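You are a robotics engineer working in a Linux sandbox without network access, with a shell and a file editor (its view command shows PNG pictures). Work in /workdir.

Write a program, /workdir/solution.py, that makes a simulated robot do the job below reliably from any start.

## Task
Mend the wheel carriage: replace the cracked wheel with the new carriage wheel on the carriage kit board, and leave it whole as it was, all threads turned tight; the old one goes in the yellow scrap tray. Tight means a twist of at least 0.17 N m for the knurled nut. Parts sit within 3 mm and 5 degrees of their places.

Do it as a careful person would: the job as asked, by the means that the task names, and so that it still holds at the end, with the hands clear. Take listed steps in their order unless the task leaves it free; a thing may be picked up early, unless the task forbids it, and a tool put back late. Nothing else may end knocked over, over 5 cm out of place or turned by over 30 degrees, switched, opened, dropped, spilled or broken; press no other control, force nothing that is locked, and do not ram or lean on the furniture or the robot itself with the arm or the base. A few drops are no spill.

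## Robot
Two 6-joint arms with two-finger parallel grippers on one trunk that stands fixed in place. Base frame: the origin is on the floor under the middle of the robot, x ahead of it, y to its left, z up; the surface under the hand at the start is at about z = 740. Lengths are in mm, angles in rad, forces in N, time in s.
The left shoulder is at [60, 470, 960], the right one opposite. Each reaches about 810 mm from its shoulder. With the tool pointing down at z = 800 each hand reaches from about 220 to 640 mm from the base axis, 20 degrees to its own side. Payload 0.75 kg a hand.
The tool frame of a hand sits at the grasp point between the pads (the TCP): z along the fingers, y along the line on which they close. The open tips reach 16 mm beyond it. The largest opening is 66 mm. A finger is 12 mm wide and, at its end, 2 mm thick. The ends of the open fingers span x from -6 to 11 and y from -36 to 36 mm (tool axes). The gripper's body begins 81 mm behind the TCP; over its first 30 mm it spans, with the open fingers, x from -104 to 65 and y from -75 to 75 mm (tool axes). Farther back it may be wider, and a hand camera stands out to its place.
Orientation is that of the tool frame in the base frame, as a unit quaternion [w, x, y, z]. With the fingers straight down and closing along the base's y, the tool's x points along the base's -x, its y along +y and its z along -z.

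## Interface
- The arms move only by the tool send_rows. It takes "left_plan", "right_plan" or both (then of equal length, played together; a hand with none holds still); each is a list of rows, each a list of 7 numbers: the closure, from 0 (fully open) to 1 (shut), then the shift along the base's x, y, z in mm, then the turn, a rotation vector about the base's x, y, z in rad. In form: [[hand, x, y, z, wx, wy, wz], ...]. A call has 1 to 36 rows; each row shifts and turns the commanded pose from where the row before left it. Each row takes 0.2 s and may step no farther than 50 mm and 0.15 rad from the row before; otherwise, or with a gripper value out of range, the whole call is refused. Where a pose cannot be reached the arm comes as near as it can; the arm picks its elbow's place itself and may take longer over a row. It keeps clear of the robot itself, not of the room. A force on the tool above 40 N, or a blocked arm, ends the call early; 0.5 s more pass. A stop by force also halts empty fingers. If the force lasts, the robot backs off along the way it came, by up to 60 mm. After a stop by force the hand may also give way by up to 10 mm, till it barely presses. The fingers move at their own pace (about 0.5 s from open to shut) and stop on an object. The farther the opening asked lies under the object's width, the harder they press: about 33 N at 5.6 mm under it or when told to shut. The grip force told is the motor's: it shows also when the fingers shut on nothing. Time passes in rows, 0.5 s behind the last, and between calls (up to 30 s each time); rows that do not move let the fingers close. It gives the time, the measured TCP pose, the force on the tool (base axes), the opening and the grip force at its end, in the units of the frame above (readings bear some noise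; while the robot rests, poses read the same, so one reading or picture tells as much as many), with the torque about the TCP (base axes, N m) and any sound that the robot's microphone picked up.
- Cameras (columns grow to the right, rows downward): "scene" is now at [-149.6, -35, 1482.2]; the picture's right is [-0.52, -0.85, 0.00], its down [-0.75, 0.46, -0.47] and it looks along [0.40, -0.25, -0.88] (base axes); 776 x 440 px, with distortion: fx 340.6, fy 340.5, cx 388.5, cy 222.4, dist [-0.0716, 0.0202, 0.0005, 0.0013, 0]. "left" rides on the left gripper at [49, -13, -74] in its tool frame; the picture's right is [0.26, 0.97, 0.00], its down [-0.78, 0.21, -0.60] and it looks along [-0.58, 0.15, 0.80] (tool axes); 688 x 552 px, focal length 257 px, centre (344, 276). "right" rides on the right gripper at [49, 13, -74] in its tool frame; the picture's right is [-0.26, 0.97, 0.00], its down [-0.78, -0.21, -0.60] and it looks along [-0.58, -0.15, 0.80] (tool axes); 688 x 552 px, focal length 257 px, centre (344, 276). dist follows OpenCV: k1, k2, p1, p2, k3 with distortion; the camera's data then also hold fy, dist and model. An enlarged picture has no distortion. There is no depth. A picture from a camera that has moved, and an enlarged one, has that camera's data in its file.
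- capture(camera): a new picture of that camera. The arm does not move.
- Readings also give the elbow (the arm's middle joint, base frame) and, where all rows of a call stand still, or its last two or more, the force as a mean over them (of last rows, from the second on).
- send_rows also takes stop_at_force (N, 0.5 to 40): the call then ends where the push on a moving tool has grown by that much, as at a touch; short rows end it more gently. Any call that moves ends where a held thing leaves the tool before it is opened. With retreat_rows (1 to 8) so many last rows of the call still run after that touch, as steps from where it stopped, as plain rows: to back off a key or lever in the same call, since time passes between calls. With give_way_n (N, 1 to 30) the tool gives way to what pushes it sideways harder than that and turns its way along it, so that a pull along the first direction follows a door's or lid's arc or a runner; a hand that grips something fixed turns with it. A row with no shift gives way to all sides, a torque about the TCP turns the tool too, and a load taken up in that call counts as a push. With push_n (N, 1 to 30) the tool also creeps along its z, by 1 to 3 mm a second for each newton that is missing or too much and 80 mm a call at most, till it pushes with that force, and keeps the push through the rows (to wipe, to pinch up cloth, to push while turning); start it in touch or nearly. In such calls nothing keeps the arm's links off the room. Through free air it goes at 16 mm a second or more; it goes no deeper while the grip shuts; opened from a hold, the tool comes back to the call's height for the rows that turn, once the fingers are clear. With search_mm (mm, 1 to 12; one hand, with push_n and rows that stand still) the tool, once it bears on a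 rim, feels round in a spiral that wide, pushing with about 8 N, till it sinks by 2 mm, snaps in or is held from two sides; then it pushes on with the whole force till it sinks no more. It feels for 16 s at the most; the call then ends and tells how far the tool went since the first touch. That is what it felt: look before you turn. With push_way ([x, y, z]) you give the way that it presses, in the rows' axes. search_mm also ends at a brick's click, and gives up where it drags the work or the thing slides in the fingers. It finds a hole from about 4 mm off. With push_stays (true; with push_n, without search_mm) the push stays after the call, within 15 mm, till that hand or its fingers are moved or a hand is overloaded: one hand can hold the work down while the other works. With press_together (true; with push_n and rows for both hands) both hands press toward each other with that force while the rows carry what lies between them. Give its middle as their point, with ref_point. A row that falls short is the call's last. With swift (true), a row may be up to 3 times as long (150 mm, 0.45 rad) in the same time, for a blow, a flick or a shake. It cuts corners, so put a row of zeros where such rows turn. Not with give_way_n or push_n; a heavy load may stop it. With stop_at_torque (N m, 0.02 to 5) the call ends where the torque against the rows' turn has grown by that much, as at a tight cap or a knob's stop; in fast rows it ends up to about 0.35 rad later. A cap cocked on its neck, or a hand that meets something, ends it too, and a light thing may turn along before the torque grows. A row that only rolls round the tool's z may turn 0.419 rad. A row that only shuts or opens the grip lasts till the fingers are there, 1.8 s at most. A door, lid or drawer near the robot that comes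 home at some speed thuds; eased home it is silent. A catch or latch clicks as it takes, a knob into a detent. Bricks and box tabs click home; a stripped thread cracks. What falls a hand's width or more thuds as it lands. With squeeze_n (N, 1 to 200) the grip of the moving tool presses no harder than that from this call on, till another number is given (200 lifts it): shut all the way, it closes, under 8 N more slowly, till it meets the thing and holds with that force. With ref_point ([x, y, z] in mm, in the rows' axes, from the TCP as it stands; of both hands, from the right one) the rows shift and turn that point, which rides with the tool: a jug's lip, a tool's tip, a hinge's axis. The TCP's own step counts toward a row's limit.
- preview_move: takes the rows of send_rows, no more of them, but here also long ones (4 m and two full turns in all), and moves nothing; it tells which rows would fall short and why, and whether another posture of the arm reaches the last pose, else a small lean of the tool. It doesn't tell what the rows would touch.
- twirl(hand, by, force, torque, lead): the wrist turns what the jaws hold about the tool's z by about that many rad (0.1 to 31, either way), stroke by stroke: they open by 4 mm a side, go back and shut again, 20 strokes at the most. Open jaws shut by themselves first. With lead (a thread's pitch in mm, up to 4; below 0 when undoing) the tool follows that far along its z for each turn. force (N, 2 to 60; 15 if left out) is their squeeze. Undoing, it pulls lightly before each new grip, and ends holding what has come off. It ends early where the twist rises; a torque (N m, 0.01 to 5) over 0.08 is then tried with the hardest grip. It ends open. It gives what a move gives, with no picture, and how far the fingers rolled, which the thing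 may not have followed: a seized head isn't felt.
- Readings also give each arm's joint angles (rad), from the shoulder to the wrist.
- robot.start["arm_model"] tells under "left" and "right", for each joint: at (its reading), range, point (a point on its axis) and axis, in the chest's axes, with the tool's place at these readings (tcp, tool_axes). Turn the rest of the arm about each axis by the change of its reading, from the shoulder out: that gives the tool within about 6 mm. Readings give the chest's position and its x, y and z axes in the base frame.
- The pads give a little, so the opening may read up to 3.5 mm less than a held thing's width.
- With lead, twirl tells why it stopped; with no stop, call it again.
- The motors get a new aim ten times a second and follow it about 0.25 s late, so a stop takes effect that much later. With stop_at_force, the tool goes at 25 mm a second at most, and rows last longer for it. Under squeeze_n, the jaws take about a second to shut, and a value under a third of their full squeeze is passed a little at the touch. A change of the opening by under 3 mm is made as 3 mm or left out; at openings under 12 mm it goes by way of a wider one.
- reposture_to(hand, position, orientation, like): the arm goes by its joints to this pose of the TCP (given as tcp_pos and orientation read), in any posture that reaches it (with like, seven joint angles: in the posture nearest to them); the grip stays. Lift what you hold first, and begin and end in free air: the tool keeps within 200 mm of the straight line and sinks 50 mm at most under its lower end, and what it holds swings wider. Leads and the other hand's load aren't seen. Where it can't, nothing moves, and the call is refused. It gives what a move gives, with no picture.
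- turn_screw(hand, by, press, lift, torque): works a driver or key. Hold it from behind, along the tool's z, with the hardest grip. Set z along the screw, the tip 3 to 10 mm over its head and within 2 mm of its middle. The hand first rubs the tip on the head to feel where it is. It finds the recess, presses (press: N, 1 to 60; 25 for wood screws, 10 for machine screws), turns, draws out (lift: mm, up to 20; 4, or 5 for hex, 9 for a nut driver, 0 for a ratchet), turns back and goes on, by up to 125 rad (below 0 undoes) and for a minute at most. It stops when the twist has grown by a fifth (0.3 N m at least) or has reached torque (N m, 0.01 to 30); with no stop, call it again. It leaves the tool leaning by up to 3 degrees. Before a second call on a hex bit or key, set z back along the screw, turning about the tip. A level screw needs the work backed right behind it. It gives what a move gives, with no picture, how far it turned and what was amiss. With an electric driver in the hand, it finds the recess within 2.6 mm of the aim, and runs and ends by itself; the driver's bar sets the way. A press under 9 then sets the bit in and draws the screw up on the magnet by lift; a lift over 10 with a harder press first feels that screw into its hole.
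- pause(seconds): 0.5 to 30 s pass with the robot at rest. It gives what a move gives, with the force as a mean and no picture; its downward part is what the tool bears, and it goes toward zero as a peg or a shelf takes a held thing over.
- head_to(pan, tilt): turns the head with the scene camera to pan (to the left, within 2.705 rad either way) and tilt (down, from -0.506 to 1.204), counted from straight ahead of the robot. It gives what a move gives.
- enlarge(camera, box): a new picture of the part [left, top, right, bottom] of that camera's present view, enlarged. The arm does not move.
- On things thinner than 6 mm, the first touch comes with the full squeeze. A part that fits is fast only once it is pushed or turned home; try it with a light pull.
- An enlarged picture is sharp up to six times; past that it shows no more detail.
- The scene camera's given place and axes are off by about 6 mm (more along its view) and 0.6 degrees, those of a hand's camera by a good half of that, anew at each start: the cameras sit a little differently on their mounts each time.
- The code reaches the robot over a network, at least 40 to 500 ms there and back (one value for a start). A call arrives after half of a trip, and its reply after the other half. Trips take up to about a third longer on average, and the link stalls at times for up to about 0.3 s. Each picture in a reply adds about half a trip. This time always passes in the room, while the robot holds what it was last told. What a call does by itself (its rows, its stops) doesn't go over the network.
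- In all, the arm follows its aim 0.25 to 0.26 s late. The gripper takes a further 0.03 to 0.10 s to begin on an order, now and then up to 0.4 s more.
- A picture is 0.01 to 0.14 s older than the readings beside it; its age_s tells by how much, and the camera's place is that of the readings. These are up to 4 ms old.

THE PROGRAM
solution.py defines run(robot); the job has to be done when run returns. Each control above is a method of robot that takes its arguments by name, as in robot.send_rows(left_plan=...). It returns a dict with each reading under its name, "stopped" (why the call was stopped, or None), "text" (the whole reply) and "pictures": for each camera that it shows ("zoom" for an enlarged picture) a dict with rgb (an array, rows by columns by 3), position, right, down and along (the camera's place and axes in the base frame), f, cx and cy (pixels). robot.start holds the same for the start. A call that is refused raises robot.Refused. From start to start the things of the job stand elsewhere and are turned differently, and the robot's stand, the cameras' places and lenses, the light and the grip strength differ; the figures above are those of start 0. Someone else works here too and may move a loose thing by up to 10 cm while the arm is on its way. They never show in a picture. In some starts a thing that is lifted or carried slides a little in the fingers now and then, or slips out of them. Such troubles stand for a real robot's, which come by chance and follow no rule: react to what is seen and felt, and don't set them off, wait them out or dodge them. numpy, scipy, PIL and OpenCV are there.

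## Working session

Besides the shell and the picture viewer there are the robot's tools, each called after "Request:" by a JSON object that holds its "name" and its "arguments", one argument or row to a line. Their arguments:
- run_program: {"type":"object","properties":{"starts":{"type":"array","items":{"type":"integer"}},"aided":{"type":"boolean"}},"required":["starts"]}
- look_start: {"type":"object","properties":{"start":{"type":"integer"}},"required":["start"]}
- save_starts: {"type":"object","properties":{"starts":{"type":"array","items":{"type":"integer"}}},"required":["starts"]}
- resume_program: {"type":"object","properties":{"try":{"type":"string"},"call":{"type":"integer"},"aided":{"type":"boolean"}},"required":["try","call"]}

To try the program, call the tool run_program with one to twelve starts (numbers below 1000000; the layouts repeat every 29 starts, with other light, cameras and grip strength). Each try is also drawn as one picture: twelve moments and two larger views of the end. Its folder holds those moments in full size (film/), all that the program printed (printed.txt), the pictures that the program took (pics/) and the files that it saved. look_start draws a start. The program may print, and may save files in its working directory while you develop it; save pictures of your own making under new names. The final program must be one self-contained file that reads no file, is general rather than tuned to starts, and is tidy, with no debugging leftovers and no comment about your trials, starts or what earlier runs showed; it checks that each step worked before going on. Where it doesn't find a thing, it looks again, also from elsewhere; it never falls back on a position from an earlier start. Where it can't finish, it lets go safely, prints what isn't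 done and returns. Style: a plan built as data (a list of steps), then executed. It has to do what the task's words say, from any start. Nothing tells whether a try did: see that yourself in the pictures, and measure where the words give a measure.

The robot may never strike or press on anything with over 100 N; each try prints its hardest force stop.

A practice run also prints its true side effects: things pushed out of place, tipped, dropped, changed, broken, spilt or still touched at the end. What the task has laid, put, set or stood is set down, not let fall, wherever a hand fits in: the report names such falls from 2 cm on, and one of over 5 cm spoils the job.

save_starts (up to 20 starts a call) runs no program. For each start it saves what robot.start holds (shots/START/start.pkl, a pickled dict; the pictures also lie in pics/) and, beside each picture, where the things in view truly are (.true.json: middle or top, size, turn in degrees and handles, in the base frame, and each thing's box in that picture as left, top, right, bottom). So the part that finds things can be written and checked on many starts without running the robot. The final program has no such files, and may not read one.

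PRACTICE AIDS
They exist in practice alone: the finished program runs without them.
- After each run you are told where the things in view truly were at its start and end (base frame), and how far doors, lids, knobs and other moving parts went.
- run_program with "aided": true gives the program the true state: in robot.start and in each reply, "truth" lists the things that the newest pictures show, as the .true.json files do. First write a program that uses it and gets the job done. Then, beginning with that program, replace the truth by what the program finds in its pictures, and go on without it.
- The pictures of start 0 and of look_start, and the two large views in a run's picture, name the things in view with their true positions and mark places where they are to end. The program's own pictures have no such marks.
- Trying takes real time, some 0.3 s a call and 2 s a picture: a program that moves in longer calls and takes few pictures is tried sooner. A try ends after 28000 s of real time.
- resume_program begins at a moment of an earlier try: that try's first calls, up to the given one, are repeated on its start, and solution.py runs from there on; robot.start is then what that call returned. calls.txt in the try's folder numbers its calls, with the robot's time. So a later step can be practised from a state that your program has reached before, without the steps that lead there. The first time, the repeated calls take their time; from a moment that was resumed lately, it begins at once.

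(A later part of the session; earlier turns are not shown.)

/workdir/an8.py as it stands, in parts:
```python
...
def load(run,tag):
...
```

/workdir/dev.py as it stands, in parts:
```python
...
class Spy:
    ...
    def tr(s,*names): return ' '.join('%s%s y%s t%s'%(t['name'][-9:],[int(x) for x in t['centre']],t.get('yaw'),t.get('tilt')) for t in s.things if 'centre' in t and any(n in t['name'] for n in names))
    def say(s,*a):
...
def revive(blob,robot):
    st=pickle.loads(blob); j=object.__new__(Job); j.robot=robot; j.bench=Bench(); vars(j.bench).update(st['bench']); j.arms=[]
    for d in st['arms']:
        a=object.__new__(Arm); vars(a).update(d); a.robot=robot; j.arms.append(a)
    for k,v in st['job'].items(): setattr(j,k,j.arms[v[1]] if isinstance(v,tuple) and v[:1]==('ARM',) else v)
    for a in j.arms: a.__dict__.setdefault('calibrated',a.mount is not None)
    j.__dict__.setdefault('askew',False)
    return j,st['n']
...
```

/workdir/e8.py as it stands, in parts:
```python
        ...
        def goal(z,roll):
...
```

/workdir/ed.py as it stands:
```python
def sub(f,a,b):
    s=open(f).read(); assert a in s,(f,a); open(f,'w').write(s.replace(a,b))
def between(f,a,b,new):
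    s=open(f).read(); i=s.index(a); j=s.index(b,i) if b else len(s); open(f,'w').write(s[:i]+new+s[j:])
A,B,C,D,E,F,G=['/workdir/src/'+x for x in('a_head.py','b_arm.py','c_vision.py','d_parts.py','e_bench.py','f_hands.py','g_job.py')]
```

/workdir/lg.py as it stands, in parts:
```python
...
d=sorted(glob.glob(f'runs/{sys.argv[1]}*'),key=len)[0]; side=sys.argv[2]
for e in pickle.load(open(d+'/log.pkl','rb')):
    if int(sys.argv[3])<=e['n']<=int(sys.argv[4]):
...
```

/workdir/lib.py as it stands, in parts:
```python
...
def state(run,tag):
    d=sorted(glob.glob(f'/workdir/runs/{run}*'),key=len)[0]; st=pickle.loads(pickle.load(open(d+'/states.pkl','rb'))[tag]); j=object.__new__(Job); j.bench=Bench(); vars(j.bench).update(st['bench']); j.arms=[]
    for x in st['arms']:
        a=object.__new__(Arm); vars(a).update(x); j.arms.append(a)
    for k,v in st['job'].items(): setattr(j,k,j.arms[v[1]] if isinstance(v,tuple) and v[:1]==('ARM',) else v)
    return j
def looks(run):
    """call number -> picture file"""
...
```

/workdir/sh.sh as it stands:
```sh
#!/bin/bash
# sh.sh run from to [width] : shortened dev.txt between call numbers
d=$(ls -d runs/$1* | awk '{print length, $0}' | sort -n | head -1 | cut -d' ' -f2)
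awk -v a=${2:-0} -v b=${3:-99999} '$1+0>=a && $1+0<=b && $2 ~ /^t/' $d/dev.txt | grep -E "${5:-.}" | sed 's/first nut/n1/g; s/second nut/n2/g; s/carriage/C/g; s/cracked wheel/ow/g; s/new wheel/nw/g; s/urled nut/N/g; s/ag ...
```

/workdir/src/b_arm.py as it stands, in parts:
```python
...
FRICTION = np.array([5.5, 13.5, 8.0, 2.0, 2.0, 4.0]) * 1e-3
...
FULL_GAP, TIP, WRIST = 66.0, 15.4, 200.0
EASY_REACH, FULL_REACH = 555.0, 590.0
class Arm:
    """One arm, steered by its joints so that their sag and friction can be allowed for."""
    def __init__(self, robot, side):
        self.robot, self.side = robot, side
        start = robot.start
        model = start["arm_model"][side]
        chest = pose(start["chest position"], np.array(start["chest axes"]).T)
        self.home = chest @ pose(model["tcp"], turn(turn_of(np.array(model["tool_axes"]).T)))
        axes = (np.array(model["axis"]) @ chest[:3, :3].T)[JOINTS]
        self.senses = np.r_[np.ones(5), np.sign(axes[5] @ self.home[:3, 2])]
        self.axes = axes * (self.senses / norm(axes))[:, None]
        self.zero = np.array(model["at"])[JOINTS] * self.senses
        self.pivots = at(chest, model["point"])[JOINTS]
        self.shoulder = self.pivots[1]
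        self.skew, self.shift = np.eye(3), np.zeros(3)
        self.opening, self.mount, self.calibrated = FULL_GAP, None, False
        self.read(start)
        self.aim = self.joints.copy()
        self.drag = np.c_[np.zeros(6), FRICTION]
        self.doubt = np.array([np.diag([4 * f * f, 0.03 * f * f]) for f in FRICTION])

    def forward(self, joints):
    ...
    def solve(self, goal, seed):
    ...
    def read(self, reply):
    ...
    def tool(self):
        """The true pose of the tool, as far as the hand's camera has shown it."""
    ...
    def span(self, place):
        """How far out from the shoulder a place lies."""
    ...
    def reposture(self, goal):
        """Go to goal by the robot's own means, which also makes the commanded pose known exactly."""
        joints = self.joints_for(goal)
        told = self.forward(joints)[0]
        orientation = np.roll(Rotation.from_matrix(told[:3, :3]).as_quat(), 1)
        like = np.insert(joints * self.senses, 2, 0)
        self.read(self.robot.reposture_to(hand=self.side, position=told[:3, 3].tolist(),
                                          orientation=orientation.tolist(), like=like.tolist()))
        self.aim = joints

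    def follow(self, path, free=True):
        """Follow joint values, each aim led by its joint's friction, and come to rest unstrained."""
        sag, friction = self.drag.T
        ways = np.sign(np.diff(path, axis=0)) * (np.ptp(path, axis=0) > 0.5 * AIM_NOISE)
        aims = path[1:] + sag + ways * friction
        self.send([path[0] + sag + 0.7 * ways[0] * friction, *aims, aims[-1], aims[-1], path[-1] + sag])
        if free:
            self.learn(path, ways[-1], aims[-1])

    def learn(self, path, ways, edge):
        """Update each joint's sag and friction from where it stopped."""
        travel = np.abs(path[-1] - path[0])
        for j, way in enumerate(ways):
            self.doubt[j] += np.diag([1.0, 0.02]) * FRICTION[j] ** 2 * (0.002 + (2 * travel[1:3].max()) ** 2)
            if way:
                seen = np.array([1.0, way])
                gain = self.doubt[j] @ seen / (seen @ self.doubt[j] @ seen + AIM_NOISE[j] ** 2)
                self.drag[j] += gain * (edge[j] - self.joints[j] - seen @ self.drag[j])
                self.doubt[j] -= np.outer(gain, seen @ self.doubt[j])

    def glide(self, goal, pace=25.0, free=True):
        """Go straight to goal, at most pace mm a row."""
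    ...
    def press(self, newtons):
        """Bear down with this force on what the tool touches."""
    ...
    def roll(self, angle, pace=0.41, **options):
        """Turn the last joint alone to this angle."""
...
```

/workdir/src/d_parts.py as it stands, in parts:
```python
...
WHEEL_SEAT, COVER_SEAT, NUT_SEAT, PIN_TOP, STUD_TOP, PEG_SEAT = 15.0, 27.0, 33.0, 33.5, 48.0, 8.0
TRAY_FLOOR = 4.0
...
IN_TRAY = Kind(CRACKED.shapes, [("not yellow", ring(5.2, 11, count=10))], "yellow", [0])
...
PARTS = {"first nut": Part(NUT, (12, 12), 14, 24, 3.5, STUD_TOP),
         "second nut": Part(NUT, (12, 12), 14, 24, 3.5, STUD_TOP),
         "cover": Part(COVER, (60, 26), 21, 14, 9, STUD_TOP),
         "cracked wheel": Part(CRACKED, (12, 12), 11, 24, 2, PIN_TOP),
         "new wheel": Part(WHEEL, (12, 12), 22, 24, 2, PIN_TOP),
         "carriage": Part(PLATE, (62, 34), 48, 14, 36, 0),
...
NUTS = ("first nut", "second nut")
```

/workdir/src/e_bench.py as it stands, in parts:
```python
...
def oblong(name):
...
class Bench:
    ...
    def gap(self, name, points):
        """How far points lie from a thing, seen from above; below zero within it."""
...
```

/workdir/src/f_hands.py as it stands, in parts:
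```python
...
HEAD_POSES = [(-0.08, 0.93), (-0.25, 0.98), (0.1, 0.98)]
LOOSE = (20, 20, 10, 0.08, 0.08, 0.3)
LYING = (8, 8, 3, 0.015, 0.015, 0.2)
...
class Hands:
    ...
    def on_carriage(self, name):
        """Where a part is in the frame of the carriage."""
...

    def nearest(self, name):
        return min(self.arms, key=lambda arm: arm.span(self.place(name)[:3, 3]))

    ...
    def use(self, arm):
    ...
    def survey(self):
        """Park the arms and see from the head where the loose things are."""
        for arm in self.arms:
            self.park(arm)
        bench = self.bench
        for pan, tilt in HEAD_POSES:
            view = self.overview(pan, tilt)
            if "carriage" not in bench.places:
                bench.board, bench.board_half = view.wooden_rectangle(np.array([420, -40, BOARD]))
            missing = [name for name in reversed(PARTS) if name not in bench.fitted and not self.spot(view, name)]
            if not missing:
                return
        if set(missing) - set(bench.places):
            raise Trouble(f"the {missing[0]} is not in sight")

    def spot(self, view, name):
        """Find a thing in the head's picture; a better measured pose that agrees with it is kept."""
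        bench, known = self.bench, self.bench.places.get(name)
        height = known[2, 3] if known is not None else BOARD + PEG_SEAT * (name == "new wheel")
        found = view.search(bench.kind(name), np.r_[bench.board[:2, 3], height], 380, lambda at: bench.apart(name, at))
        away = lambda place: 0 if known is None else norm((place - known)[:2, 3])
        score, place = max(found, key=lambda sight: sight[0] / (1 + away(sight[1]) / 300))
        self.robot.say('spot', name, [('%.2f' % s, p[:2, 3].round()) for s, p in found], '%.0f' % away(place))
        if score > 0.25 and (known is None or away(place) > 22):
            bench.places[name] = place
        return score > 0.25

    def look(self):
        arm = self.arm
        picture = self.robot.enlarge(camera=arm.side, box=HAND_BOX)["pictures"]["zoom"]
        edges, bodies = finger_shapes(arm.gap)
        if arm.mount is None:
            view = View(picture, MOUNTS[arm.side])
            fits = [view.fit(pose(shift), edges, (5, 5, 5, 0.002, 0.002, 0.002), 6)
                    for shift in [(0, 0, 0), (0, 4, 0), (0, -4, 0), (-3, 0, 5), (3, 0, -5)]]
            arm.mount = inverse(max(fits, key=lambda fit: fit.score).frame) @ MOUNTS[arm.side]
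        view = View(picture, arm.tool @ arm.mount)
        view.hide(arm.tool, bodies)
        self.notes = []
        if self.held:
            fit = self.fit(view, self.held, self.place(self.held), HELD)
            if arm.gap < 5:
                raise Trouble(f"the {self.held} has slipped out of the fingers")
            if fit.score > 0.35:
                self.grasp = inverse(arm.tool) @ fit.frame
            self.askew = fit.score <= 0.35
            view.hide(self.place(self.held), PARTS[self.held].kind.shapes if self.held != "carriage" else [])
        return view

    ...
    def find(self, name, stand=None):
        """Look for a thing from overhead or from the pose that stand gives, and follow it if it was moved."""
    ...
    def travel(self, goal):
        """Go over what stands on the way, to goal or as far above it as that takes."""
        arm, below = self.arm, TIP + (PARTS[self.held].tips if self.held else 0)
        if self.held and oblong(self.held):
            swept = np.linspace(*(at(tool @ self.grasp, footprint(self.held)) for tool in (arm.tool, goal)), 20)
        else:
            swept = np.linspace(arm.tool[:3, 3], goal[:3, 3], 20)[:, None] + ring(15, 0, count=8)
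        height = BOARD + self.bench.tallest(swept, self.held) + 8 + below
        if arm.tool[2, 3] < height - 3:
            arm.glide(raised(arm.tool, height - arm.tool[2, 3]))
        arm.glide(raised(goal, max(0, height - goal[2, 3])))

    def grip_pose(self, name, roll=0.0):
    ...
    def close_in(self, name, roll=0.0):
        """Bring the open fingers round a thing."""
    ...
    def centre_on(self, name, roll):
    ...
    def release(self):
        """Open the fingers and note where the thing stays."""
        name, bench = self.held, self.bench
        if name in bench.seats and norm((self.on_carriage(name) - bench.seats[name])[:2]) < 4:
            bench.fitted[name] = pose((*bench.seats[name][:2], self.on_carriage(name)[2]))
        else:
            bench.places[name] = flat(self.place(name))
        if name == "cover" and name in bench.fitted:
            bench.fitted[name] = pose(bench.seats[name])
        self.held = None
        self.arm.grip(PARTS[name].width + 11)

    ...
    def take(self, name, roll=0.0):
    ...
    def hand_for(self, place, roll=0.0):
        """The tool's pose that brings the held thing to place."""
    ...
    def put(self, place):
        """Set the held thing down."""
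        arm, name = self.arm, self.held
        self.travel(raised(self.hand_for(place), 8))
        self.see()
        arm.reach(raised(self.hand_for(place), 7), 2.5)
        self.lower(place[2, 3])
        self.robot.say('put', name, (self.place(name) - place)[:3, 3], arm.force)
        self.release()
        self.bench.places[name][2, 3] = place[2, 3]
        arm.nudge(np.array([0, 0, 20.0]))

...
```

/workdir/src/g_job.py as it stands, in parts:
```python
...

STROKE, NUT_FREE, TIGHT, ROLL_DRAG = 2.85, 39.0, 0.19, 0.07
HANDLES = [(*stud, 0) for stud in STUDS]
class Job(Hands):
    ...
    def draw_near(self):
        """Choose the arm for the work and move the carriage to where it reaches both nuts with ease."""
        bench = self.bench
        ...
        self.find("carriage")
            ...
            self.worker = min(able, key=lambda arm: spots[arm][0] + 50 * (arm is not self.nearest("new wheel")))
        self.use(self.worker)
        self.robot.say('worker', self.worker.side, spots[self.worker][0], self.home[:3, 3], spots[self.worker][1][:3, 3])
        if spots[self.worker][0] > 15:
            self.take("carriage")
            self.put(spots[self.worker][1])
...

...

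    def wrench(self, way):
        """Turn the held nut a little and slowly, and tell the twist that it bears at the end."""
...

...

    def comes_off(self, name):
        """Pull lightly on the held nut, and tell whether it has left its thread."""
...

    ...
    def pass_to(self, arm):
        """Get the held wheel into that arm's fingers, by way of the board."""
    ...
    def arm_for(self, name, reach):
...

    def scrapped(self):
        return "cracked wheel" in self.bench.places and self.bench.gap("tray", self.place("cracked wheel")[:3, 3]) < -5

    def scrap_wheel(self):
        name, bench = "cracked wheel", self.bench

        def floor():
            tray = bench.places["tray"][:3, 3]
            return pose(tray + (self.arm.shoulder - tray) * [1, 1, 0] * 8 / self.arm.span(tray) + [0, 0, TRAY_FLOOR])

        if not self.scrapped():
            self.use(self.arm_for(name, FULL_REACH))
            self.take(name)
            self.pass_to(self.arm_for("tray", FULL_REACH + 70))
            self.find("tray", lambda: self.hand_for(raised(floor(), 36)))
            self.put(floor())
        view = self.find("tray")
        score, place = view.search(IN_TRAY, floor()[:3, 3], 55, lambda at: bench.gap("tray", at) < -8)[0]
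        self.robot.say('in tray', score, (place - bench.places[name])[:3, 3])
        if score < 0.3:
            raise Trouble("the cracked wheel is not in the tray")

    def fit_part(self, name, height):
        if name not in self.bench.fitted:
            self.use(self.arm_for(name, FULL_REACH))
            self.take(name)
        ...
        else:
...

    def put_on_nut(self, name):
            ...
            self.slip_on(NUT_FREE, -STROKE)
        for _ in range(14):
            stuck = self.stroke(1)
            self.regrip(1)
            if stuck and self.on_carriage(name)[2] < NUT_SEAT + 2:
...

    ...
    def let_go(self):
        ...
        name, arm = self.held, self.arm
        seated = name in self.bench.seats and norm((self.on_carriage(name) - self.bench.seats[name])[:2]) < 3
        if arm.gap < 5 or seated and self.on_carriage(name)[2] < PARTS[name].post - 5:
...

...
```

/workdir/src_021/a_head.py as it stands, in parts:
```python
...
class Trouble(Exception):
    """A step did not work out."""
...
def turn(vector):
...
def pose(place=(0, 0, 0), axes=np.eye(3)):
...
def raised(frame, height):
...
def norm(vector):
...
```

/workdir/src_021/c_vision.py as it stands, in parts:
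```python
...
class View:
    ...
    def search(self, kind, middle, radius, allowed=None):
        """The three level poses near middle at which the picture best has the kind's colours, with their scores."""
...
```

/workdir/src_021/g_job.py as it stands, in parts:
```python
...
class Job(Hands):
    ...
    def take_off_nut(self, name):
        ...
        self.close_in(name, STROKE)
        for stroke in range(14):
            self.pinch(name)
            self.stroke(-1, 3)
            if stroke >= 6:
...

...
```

View /workdir/runs/023_start0/film.png

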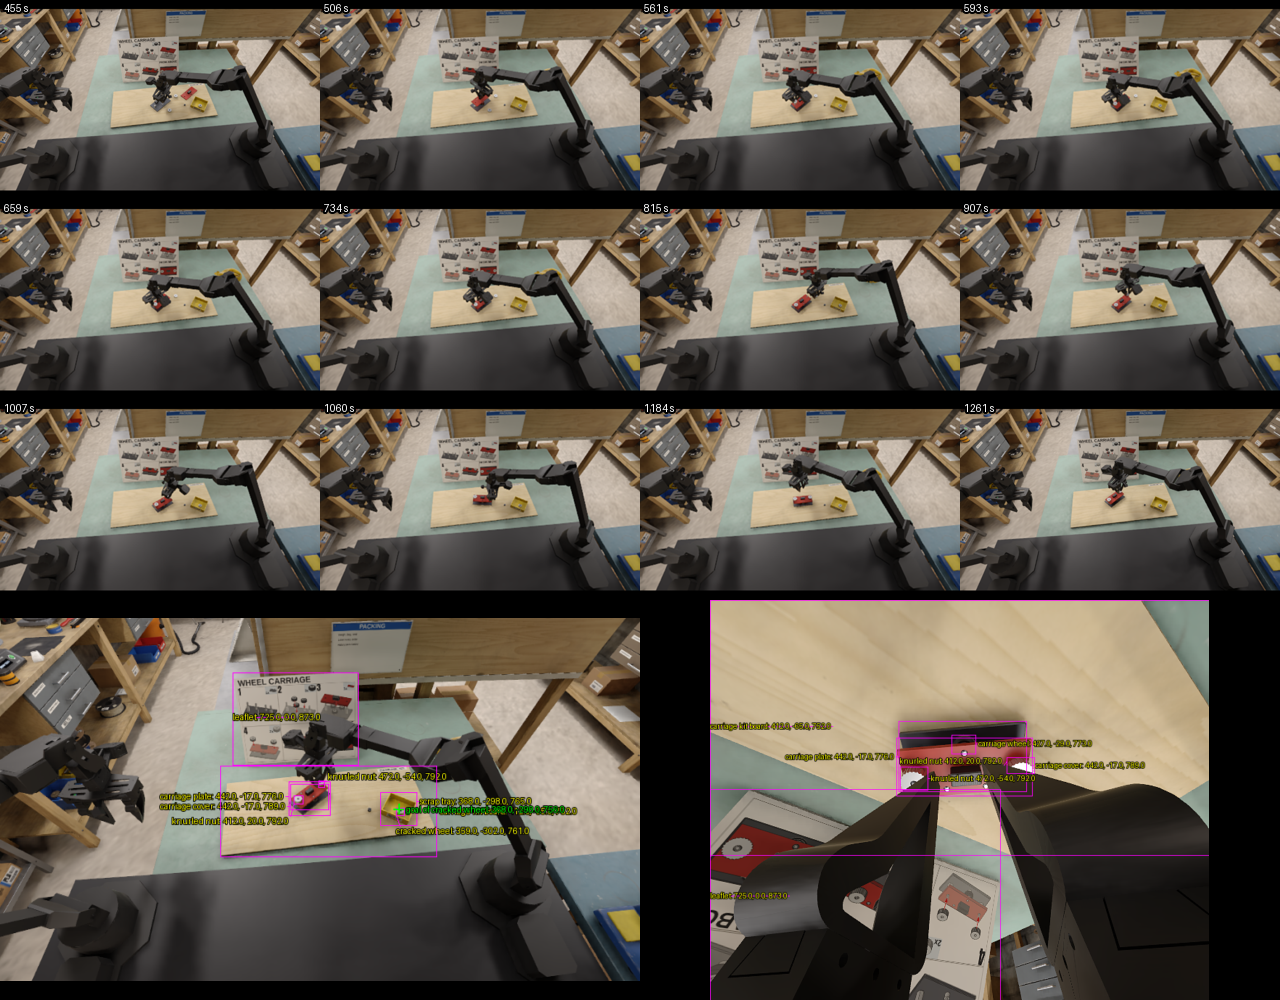

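```bash
cd /workdir; ./sh.sh 023_start0 460 690 190 'pick|miss|lowered|rolled|wrench|twist|step|TXT|TROUB|FAIL|spot|straigh' | cut -c1-130 | head -70; python3 lg.py 023_start0 right 436 456 | grep ' d ' | cut -c1-150
```

```text
460 miss [0.68 2.18 -1.23] 0.00 above 4.2 tilt 0.3
462 miss [-0.12 1.55 -1.6] 0.00 above 4.6 tilt 0.3
464 miss [-0.33 1.63 0.68] 0.00 above 2.3 tilt 0.3
469 pick C 0.35 [0.93 0.88 0.88 0.93 0.88 0.93] 286 [399.4 -58.45 750.73] moved [-0.01 0.25 -0.22] yaw -51.7
475 miss [-0.73 0.35 -3.33] 0.00 above 6.3 tilt 1.6
478 miss [1.57 3.75 2.67] 0.00 above 0.3 tilt 0.9
480 miss [-0.82 1.3 -0.66] 0.00 above 3.7 tilt 1.4
482 miss [-1.36 0.79 -2.72] 0.00 above 5.7 tilt 1.4
484 miss [0.83 1.68 -1.41] 0.00 above 4.4 tilt 0.7
486 miss [1.48 0.39 -1.29] 0.00 above 4.3 tilt 0.4
488 miss [-0.78 1.28 -0.82] 0.00 above 3.8 tilt 0.9
490 miss [0.52 0.66 -1.27] 0.00 above 4.3 tilt 0.7
493 miss [1.02 1.58 3.73] 0.00 above -0.7 tilt 1.5
495 miss [1.45 1.67 3.69] 0.00 above -0.7 tilt 1.6
500 pick C 0.38 [0.93 0.87 0.87 0.93 0.88 0.93] 290 [399.84 -58.69 750.49] moved [0.63 0.27 -0.7] yaw -51.8
506 miss [-0.7 -0.33 -2.77] 0.00 above 5.8 tilt 2.6
509 miss [1.31 1.8 3.37] 0.00 above -0.4 tilt 1.4
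511 miss [1.41 1.56 3.7] 0.00 above -0.7 tilt 1.4
513 miss [1.41 1.6 3.66] 0.00 above -0.7 tilt 1.2
515 miss [1.32 1.52 3.75] 0.00 above -0.7 tilt 1.3
517 miss [0.83 0.75 4.86] 0.00 above -1.9 tilt 1.3
519 miss [0.82 0.79 4.88] 0.00 above -1.9 tilt 1.3
521 miss [0.7 0.54 6.35] 0.00 above -3.3 tilt 1.4
524 lowered [47.84 -2.81 38.45] [-1.2 -1.7 0.2]
527 rolled 2.850998533647871 [-4.5 -4. 3.] [0.25 0.01 0.04]
531 straighten
539 rolled 2.8485877703156284 [-3.5 -2.7 1.6] [0.1 -0.26 0.09]
547 rolled 2.8508578282241457 [-3.2 -2.9 0.6] [0.01 -0.27 0.08]
555 rolled 2.8587830038787425 [-2.2 -3.2 2.2] [0.08 -0.32 0.07]
559 straighten
566 rolled 2.853338962513908 [-0.8 -2. 2.3] [-0.07 -0.32 0.06]
574 rolled 2.8595205890312134 [-2.9 -2.7 2.1] [0.04 -0.27 0.08]
578 straighten
582 TXT send_rows stopped in row 15 (right hand): the torque grew by the amount asked; the commanded pose is now the measured one
582 rolled 2.334403418239556 [1.5 2.4 0.2] [0.05 0.15 -0.33]
586 see FAILED C 0.09/30 [-2.4 1.02 -5.37] [0.4 -0.1 -1.3]
586 TROUBLE the C is not where it should be
591 spot tray [('0.78', array([356., -295.])), ('0.35', array([392., -259.])), ('0.34', array([320., -259.]))] 12
591 spot C [('0.85', array([416., -64.])), ('0.25', array([665., -133.])), ('0.19', array([428., -4.]))] 17
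591 spot ow [('0.51', array([527., -267.])), ('0.50', array([366., -201.])), ('0.48', array([533., -360.]))] 101
591 spot n1 [('0.49', array([507., -264.])), ('0.48', array([357., -105.])), ('0.44', array([509., -21.]))] 84
593 pick C 0.54 [0.07 0.04 0.89 0.92 0.88 0.92] 353 [422.9 -69.98 751.86] moved [23.63 -4.21 0.13] yaw -98.9
607 TXT send_rows stopped in row 2 (right hand): the torque grew by the amount asked; the commanded pose is now the measured one
607 rolled -2.874835816179842 [-1.4 -0.9 -1.5] [-0.07 -0.03 -0.25]
612 === step 12 tighten the n2
615 pick C 0.63 [0.9 0.89 0.88 0.9 0.89 0.9] 286 [416.32 -67.92 751.97] moved [-0.98 -0.73 1.1] yaw -88.3
627 wrenched -2.52638292384429 [-1.7 -1.5 8.6] [0.13 -0.06 0.32]
635 wrenched -2.4020698198476826 [-2.6 -3. 6.4] [0.24 -0.06 0.31]
639 straighten
644 twists [0.25 0.24]
644 === step 13 stand the C where it stood
647 pick C 0.81 [0.91 0.83 0.83 0.91 0.83 0.91] 374 [416.2 -68.16 752.26] moved [-2.13 -1.18 0.8] yaw -88.9
649 pick C 0.83 [0.93 0.83 0.83 0.93 0.83 0.93] 349 [416.46 -68.15 751.93] moved [0.26 0.01 -0.33] yaw -88.9
680 === step 14 look the work over and take the hands away
682 pick C 0.61 [0.89 0.84 0.84 0.88 0.85 0.89] 257 [442.76 -19.76 751.4] moved [-1.25 -0.06 -0.5] yaw -51.7
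683 see FAILED n1 0.00/0 [0. 0. 0.] [0. 0. 0.]
683 TROUBLE the n1 is not where it should be
687 spot tray [('0.78', array([356., -295.])), ('0.34', array([392., -259.])), ('0.34', array([320., -259.]))] 12
687 spot C [('0.84', array([437., -16.])), ('0.25', array([665., -133.])), ('0.20', array([398., 29.]))] 7
687 spot ow [('0.49', array([527., -267.])), ('0.49', array([531., -360.])), ('0.48', array([366., -201.]))] 0
687 spot n1 [('0.49', array([509., -262.])), ('0.44', array([497., 191.])), ('0.44', array([516., -156.]))] 219
689 pick C 0.45 [0.98 0.86 0.86 0.98 0.86 0.98] 243 [442.92 -19.48 751.26] moved [0.16 0.29 -0.14] yaw -51.4
690 see FAILED n1 0.00/0 [0. 0. 0.] [0. 0. 0.]
690 TROUBLE the n1 is not where it should be
436 36 d [-24.4  58.2   0.6] w2.97 [427.4, -94.6, 822.9] F [2.9, 1.8, 0.8] T 0.09 gap 23.0 roll -2.944
438 5 d [ 3.6 -1.2 10.1] w-0.00 [432.8, -96.7, 834.8] F [1.5, 3.2, 1.5] T -0.04 gap 23.0 roll -2.923
439 6 d [-1.3 -5.2 -1.3] w-0.01 [426.2, -101.1, 829.4] F [-2.0, -1.7, -0.4] T 0.03 gap 23.0 roll -2.946
440 5 d [ 0.7 -0.9 -3.2] w-0.00 [427.3, -102.0, 826.1] F [-2.8, -3.4, -1.3] T 0.07 gap 23.0 roll -2.951
441 5 d [-0.1  0.2 -0.1] w0.00 [426.4, -101.5, 824.9] F [-3.0, -3.1, -2.0] T 0.06 gap 23.0 roll -2.953
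442 5 d [ 0.1  0.2 -0. ] w0.00 [427.3, -102.3, 825.6] F [-3.4, -3.7, -1.4] T 0.07 gap 23.0 roll -2.955
443 5 d [-0.1  0.4 -0.2] w0.00 [427.5, -101.9, 826.3] F [-1.1, -1.4, -0.8] T 0.04 gap 23.0 roll -2.957
444 5 d [-0.1  0.4 -0.2] w0.00 [427.4, -100.8, 825.4] F [-2.7, -3.5, -0.7] T -0.03 gap 23.0 roll -2.964
445 5 d [-0.   0.2 -0.1] w0.00 [428.0, -101.1, 825.9] F [-2.0, -3.1, -0.2] T 0.06 gap 23.0 roll -2.958
447 6 d [ 0.1  1.3 -2.5] w-0.01 [428.1, -99.2, 822.2] F [2.6, 2.0, -1.9] T 0.03 gap 23.0 roll -2.962
449 5 d [ 0.1  0.1 -0.1] w0.00 [427.8, -99.7, 822.8] F [-1.5, -0.6, -1.5] T 0.03 gap 23.0 roll -2.96
451 5 d [ 0.1 -0.2 -0.2] w-0.00 [427.2, -100.6, 823.3] F [-3.5, -2.3, -1.1] T 0.06 gap 23.0 roll -2.962
453 6 d [-0.5 -0.2 -0.2] w0.00 [426.6, -99.8, 822.1] F [-4.5, -4.0, -0.9] T 0.07 gap 23.0 roll -2.969
455 6 d [1.  0.7 0.2] w0.00 [429.2, -99.0, 825.6] F [-5.0, -5.5, 0.1] T 0.03 gap 23.0 roll -2.969
```

```bash
cd /workdir; cat > jl.py <<'E'
# jl.py RUN look n0 n1 : per call, joint motion and (aim - joint) in mrad, reconstructed from the rows
from lib import *
import sys
run=sys.argv[1]; j=state(run,sys.argv[2]); a=j.arm; n0=pickle.loads(pickle.load(open(sorted(glob.glob(f'runs/{run}*'),key=len)[0]+'/states.pkl','rb'))[sys.argv[2]])['n']
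print('drag',(a.drag.T*1e3).round(1).tolist(),'span',a.span(a.tool[:3,3]),'joints',a.joints)
cmd=a.forward(a.aim)[0]; aim=a.aim
for e in pickle.load(open(sorted(glob.glob(f'runs/{run}*'),key=len)[0]+'/log.pkl','rb')):
    if n0<e['n']<=int(sys.argv[3]) and e['call']=='send_rows':
        before=a.joints.copy(); aims=[]
        for r in e['args'][a.side+'_plan']:
            cmd=pose(cmd[:3,3]+r[1:4],turn(r[4:])@cmd[:3,:3]); aim=a.solve(cmd,aim); aims.append(aim)
        a.read(e); f=lambda v:' '.join('%5.1f'%x for x in v[:5]*1e3)
        print(e['n'],'%2d'%len(aims),'want',f(aim-a.drag[:,0]-before),'| got',f(a.joints-before),'| edge-j',f(aims[-2 if len(aims)>1 else 0]-a.joints))
E
python3 jl.py 023_start0 look437 478
```

```text
drag [[-3.0, -35.0, 42.8, -10.6, -42.6, 22.7], [5.2, 12.8, 12.5, 8.5, 13.8, 14.3]] span 525.3452325661669 joints [ 0.81  0.78  1.16 -0.04  1.24 -2.94]
438  5 want   0.0  -5.6  -3.4   0.1   9.0 | got   0.0   2.2 -45.0 -27.3  56.2 | edge-j  -3.1 -55.6  71.9  16.8 -76.1
439  6 want -19.7 -44.3 114.0  67.5 -115.3 | got -11.6 -39.8  92.4  39.7 -77.5 | edge-j -16.4 -53.3  76.5  25.6 -93.6
440  5 want -13.0  -1.1  27.1  35.6 -48.4 | got  -4.8   6.4  -0.2   5.6  -4.7 | edge-j -17.3 -28.6  82.9  29.5 -100.5
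441  5 want  -9.5  -8.9  30.3  34.7 -47.8 | got  -0.8  -1.9   7.8   7.5  -9.7 | edge-j -18.0 -55.4  78.7  27.7 -95.7
442  5 want  -9.5  -7.3  23.4  29.8 -40.6 | got  -1.9  -2.1   1.4  -1.1  -1.1 | edge-j -16.9 -53.8  78.5  31.9 -97.7
443  5 want  -7.7  -5.1  22.6  33.1 -41.7 | got  -1.1  -0.9  -1.0   3.8  -0.0 | edge-j -16.0 -39.2  80.1  30.8 -100.3
444  5 want  -6.5  -4.2  24.2  30.9 -43.6 | got  -0.4   1.8  -0.3   5.6  -4.4 | edge-j  -9.1 -27.5  81.1  27.0 -98.2
445  5 want  -6.1  -6.1  25.0  26.0 -40.7 | got   0.1   1.4  -4.3  -3.7   4.9 | edge-j  -2.9 -42.5  86.2  31.6 -104.9
447  6 want  -6.7   1.6  21.2  35.7 -43.4 | got   0.4   8.5  -2.8   5.7  -8.5 | edge-j -10.1 -28.3  66.8  32.2 -94.5
449  5 want  -6.7  -5.2  21.2  28.9 -31.9 | got  -0.3   0.3  -2.7   0.1   6.9 | edge-j  -9.4 -40.5  66.7  30.9 -98.4
451  5 want  -6.7  -3.7  21.2  28.6 -35.6 | got  -0.5   1.9  -5.3   0.2  12.3 | edge-j  -9.3 -27.1  69.2  30.5 -107.5
453  6 want  -6.7  -2.6  21.2  30.6 -38.8 | got   0.2   5.5  -6.0   4.8   4.9 | edge-j  -9.9 -29.5  70.0  27.9 -103.4
455  6 want  -6.7  -5.3  21.2  24.2 -42.3 | got  -0.0  -2.2  -8.5  -6.8   2.8 | edge-j  -9.7 -38.0  72.4  33.1 -104.7
457  6 want  -6.7   1.7  21.2  32.1 -30.8 | got   0.3  12.6  -7.4  -0.7   6.6 | edge-j -10.0 -32.3  71.4  34.9 -97.0
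459  5 want  -6.7  -7.2  21.2  33.1 -31.5 | got  -0.7   1.0  -8.2   7.6  12.4 | edge-j  -9.0 -56.7  72.2  27.6 -103.6
461  5 want  -6.7  -3.7  21.2  26.1 -35.5 | got   0.3   3.2  -8.3  -1.9   6.0 | edge-j -10.0 -28.4  72.2  30.2 -101.1
463  5 want  -6.7  -2.9  21.2  26.8 -31.0 | got  -0.2   9.2  -9.1  -0.9   7.0 | edge-j  -9.5 -33.6  73.1  29.8 -97.6
465  5 want  -6.7  -7.2  21.2  27.9 -27.5 | got   0.6  -0.5 -11.2  -2.8  10.9 | edge-j -10.3 -55.2  75.2  32.8 -98.0
466  5 want  -6.7  -8.3  21.2  20.6 -22.2 | got  -1.0   0.9 -24.6  -8.1  34.6 | edge-j  -8.7 -57.7  88.6  18.1 -82.4
468  6 want  -4.2 -49.9 118.8  33.5 -135.3 | got   0.8 -39.9  88.6   1.8 -92.4 | edge-j  -1.6 -58.5  87.1  33.8 -102.5
470  5 want  -3.8 -11.5  30.2  33.3 -43.8 | got   2.6  -4.7  -0.1   3.7   2.9 | edge-j  -2.8 -55.4  87.5  31.9 -106.6
471  5 want  -6.6  -1.3  34.3  30.5 -56.1 | got  -0.2   6.2   1.9  -1.0  -9.9 | edge-j  -9.4 -28.8  89.7  34.0 -106.4
472  6 want  -6.0  -3.1  25.3  31.6 -37.5 | got   0.5  11.5 -11.2   2.2  12.2 | edge-j  -9.5 -35.8  79.2  31.9 -110.0
473  5 want  -6.0 -10.5  25.3  28.7 -37.7 | got  -0.6  -1.0  -5.6   0.1   6.6 | edge-j  -8.5 -44.4  73.6  31.2 -104.9
474  5 want  -6.0  -6.5  25.3  30.6 -38.5 | got  -0.2   1.6  -2.7   1.7  -4.3 | edge-j  -8.9 -29.8  70.8  31.6 -95.0
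476  7 want  -6.0   2.9  25.3  29.5 -38.2 | got   0.6   8.9  -0.9   1.1   2.7 | edge-j  -9.6 -27.7  68.9  31.0 -101.6
477  2 want  -6.0  16.0  31.5  25.5 -31.8 | got  -0.1   4.9  -2.8  -6.3  12.3 | edge-j  -9.0 -36.4  73.9  21.1 -86.5
```

```bash
cd /workdir; python3 lg.py 023_start0 right 356 372 | grep ' d ' | cut -c1-150; python3 - <<'E'
from lib import *
for t in ['look262','look310','look355','look364','look370','look373','step11']:
    try: j=state('023_start0',t); print(t,(j.arm.drag.T*1e3).round(1).tolist())
    except KeyError: pass
for e in pickle.load(open('runs/023_start0/log.pkl','rb')):
    if e['n'] in(359,360,361,362): print(e['n'],np.array(e['right_joint angles']),e['right_orientation'])
    if e['n']==360: print(e['text'][:900])
print(sorted(looks('023_start0'))[:40])
E
```

```text
356 14 d [-0.  0. -0.] w5.69 [373.0, -18.1, 804.4] F [-2.0, -4.2, -0.2] T -0.06 gap 34.8 roll -2.847
358 1 d [0. 0. 0.] w0.00 [373.0, -18.2, 804.6] F [-4.9, -5.6, 0.4] T -0.04 gap 23.2 roll -2.857
359 2 d [ -3.   -4.6 -11.8] w-0.00 [373.0, -18.3, 804.5] F [-2.1, -4.2, 4.1] T -0.02 gap 23.2 roll -2.857
360 14 d [ 0. -0.  0.] w-5.70 [372.5, -18.5, 803.5] F [3.2, 4.7, 3.2] T -0.14 gap 22.7 roll 0.852
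361 2 d [-2.1  4.1 17.3] w-0.00 [371.4, -19.5, 804.4] F [7.7, 12.1, -8.3] T 0.19 gap 22.7 roll 0.843
362 1 d [0. 0. 0.] w-0.00 [372.5, -17.1, 813.3] F [4.4, 4.5, -2.3] T 0.07 gap 34.8 roll 0.845
363 10 d [-0.2 -0.  -0. ] w3.71 [374.3, -15.3, 823.6] F [0.8, -0.7, 0.7] T -0.05 gap 34.8 roll -2.845
365 7 d [-0.  -1.5  0.6] w0.10 [370.9, -15.7, 820.3] F [0.2, -0.1, -0.6] T 0.02 gap 34.8 roll -2.96
366 7 d [ 0.8 -4.1 -3.2] w-0.01 [371.2, -20.6, 815.8] F [0.7, 1.0, -1.1] T 0.0 gap 34.8 roll -2.967
367 8 d [ 0.2 -1.8 -2. ] w-0.00 [372.4, -23.9, 816.0] F [-1.2, -3.0, 0.0] T -0.06 gap 34.8 roll -2.953
368 6 d [ 0.2  0.8 -0.7] w-0.00 [371.4, -21.2, 812.5] F [2.5, 4.1, -1.5] T 0.01 gap 34.8 roll -2.96
369 7 d [ 0.3 -1.4 -2.3] w-0.00 [371.5, -23.7, 811.1] F [3.0, 2.5, -1.4] T 0.05 gap 34.8 roll -2.96
370 5 d [ 0.3  0.4 -0.6] w-0.00 [371.4, -22.4, 809.2] F [3.7, 6.1, -1.3] T -0.02 gap 34.8 roll -2.965
371 5 d [-1.  -2.9 17.7] w0.00 [371.6, -23.9, 827.7] F [5.9, 7.8, 0.0] T 0.03 gap 34.8 roll -2.965
372 36 d [ 9.8 15.  53.1] w-2.85 [382.1, -9.4, 873.4] F [5.4, 6.7, -2.6] T 0.05 gap 34.8 roll -0.138
look310 [[6.6, -46.1, 24.6, 1.3, -14.3, 6.1], [5.5, 13.3, 4.8, 1.1, -0.1, 3.1]]
look364 [[6.6, -43.3, 23.0, 1.9, -13.6, 8.8], [5.5, 12.8, 4.1, 1.5, 0.1, 5.4]]
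look373 [[6.2, -41.4, 57.3, 1.7, -46.9, 8.8], [6.7, 14.5, 11.8, 2.2, 4.6, 7.5]]
step11 [[-4.6, -44.2, 74.9, 18.6, -82.8, 4.4], [5.9, 14.1, 10.9, 2.8, 7.6, 7.9]]
359 [ 0.97  0.88  0.    1.04 -0.02  1.23 -2.86] [0.008, 0.941, 0.339, 0.002]
360 [ 0.97  0.87  0.    1.05 -0.02  1.22  0.85] [0.005, -0.062, 0.998, -0.006]
time_s: 680.7
left_tcp_pos: [247.8, 400.7, 997.0]
left_orientation: [-0.005, 0.002, 1.0, 0.003]
left_wrist_force: [-0.6, 0.0, -0.1]
left_torque: [0.0, 0.01, 0.03]
left_finger_gap: 65.9
left_grip_force: 0.1
left_joint angles: [0.354, -0.503, 0.0, 2.257, -0.002, 1.4, 0.351]
left_elbow: [-25.9, 501.9, 1251.9]
right_tcp_pos: [372.5, -18.5, 803.5]
right_orientation: [0.005, -0.062, 0.998, -0.006]
right_wrist_force: [3.2, 4.7, 3.2]
right_torque: [0.03, 0.05, -0.14]
right_finger_gap: 22.7
right_grip_force: 33.2
right_joint angles: [0.97, 0.874, 0.0, 1.049, -0.016, 1.222, 0.852]
right_elbow: [211.1, -249.1, 1106.7]
right joints allow a turn about the tool's z of: [2.094, -3.84]
chest position: [-0.0, -0.2, 960.0]
chest axes: [[1.0, 0.0, 0.0001], [0.0, 1.0, 0.0001], [-0.0001, -0.0001, 1.0]]
head pan, tilt: [-0.08, 0.93]
stopped in row 11 (right hand): the torque grew by the amount asked; the comm
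361 [ 0.97  0.86  0.    1.07 -0.01  1.21  0.84] [0.006, -0.066, 0.998, -0.004]
362 [ 0.97  0.84  0.    1.07 -0.01  1.21  0.84] [0.011, -0.065, 0.998, 0.004]
[251, 255, 258, 261, 264, 267, 271, 274, 279, 282, 284, 287, 289, 293, 296, 300, 302, 305, 310, 316, 324, 333, 341, 349, 357, 364, 373, 381, 394, 402, 411, 415, 423, 430, 434, 437, 446, 448, 450, 452]
```

```bash
cd /workdir; ./sh.sh 023_start0 310 600 220 'see C.*n[12] ' | sed 's/.*local//' | tr '\n' ' '; python3 - <<'E'
from ed import *
sub(B,'''                self.aim = self.joints.copy()
                if "stop_at_torque"''','''                self.aim, self.adrift = self.joints + self.drag[:, 0], True
                if "stop_at_torque"''')
sub(B,'        self.aim = joints\n','        self.aim, self.adrift = joints, False\n')
sub(B,'        self.aim = self.joints.copy()\n        self.drag','        self.aim, self.adrift = self.joints.copy(), True\n        self.drag')
sub(B,'''                self.doubt[j] -= np.outer(gain, seen @ self.doubt[j])
''','''                self.doubt[j] -= np.outer(gain, seen @ self.doubt[j])
        self.drag[:, 1] = np.clip(self.drag[:, 1], 0.5 * FRICTION, 1.6 * FRICTION)
''')
sub(B,'        if free:\n','        if free and not self.adrift:\n')
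sub(F,'''        arm.glide(raised(goal, max(0, height - goal[2, 3])))
''','''        if arm.adrift:
            arm.glide(raised(arm.tool, 20))
            arm.reposture(arm.tool)
        arm.glide(raised(goal, max(0, height - goal[2, 3])))
''')
sub(F,'''        if name in bench.seats and norm((self.on_carriage(name) - bench.seats[name])[:2]) < 4:
''','''        if self.on_post():
''')
sub(F,'''    def nearest(''','''    def on_post(self):
        """Whether the held thing is a part with its post through it."""
        name, seats = self.held, self.bench.seats
        return (name in seats and norm((self.on_carriage(name) - seats[name])[:2]) < 12
                and self.on_carriage(name)[2] < PARTS[name].post - 2)

    def nearest(''')
sub(F,'''            missing = [name for name in reversed(PARTS) if name not in bench.fitted and not self.spot(view, name)]
''','''            loose = list(bench.places) if "new wheel" in {*bench.places, *bench.fitted} else FIRST_SOUGHT
            missing = [name for name in loose if not self.spot(view, name)]
''')
sub(F,'LOOSE = (20','FIRST_SOUGHT = ["carriage", "tray", "new wheel"]\nLOOSE = (20')
between(F,'        away = lambda','    def look(','''        away = lambda place: 0 if known is None else norm((place - known)[:2, 3])
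        self.robot.say('spot', name, [('%.2f' % s, p[:2, 3].round().tolist()) for s, p in found])
        places = [place for score, place in found if score > max(0.75 * found[0][0], 0.35 if oblong(name) else 0.52)]
        if places and (known is None or min(map(away, places)) > 22):
            bench.places[name] = min(places, key=away)
        return bool(places)

''')
between(G,'    def wrench(','    def comes_off(','''    def wrench(self, way, pace=0.06):
        """Turn the held nut a little, and tell the twist that it bears at the end."""
        arm = self.arm
        arm.press(6)
        arm.roll(arm.aim[5] + way * WRENCH, pace)
        self.robot.say('wrenched', '%.2f' % arm.joints[5], arm.force, arm.torque)
        return way * arm.torque[2] - ROLL_DRAG

    def stroke(self, way, warily=False):
        """Turn the held nut as far as the wrist goes, pressing the carriage on the board; tell whether it stuck."""
        arm = self.arm
        while warily and way * arm.aim[5] < STROKE - WRENCH:
            if self.wrench(way, 0.12) > 0.09:
                return True
        if not warily:
            arm.press(3)
            arm.roll(way * STROKE, stop_at_torque=0.12)
            self.robot.say('rolled', '%.2f' % arm.joints[5], arm.force, arm.torque)
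        return arm.adrift

    def regrip(self, way):
        arm, name = self.arm, self.held
        arm.press(0)
        self.release()
        if arm.adrift:
            self.close_in(name, -way * STROKE)
        else:
            arm.roll(-way * STROKE)
            self.centre_on(name, -way * STROKE)
        self.robot.say(self.robot.tr('plate', 'nut'))

''')
sub(G,'STROKE, NUT_FREE, TIGHT, ROLL_DRAG = 2.85, 39.0, 0.19, 0.07','STROKE, WRENCH, NUT_FREE = 2.85, 0.47, 39.0\nTIGHT, ROLL_DRAG = 0.19, 0.07')
sub(G,'''        for _ in range(14):
            stuck = self.stroke(1)
''','''        for stroke in range(14):
            stuck = self.stroke(1, warily=stroke >= 6 or self.on_carriage(name)[2] < NUT_SEAT + 2)
''')
between(G,'    def scrapped(','    def fit_part(','''    def scrap_wheel(self):
        name, bench = "cracked wheel", self.bench

        def floor():
            tray = bench.places["tray"][:3, 3]
            return pose(tray + (self.arm.shoulder - tray) * [1, 1, 0] * 8 / self.arm.span(tray) + [0, 0, TRAY_FLOOR])

        if bench.gap("tray", self.place(name)[:3, 3]) > 0:
            self.use(self.arm_for(name, FULL_REACH))
            self.take(name)
            self.pass_to(self.arm_for("tray", FULL_REACH + 70))
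            self.find("tray", lambda: self.hand_for(raised(floor(), 36)))
            self.put(floor())
        self.arm.opening = FULL_GAP
        view = self.find("tray")
        score, place = view.search(IN_TRAY, floor()[:3, 3], 55, lambda at: bench.gap("tray", at) < -8)[0]
        self.robot.say('in tray', score, (place - bench.places[name])[:3, 3])
        if score < 0.3:
            raise Trouble("the cracked wheel is not in the tray")
        del bench.places[name]

''')
sub(G,'''        self.use(self.worker)
        self.find("carriage")
        for name in NUTS''','''        self.use(self.worker)
        self.arm.opening = FULL_GAP
        self.find("carriage")
        for name in NUTS''')
between(G,'        seated = name in','            self.release()\n            if name in self.bench.places','''        if arm.gap < 5 or self.on_post():
''')
E
sed -i "s/a.__dict__.setdefault('calibrated',a.mount is not None)/a.__dict__.setdefault('calibrated',a.mount is not None); a.__dict__.setdefault('adrift',False)/" dev.py
python3 mk.py
```

```text
(no output)
```

```bash
cd /workdir; grep -E "see carriage.*nut" runs/023_start0/dev.txt | awk '$1>305 && $1<600' | sed 's/.*local//' | tr -s ' ' | tr '\n' ' '
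```

```text
 [-48.57 0.09 37.59]  [-48.35 0.05 37.09]  [-48.3 0.16 36.09]  [-48.23 0.1 35.24]  [-48.21 0.04 34.43]  [-48.29 0.2 33.67]  [-48.29 0.13 33.19]  [-48.33 0.08 33.01]  [-48.4 0.14 33.18]  [-48.25 0.07 33.12]  [47.76 0.05 38.77]  [47.71 0.02 37.78]  [47.76 0.01 36.75]  [47.74 0.04 35.97]  [47.56 0.04 35.14]  [47.59 0.05 34.21]  [47.72 -0.08 32.99] 
```

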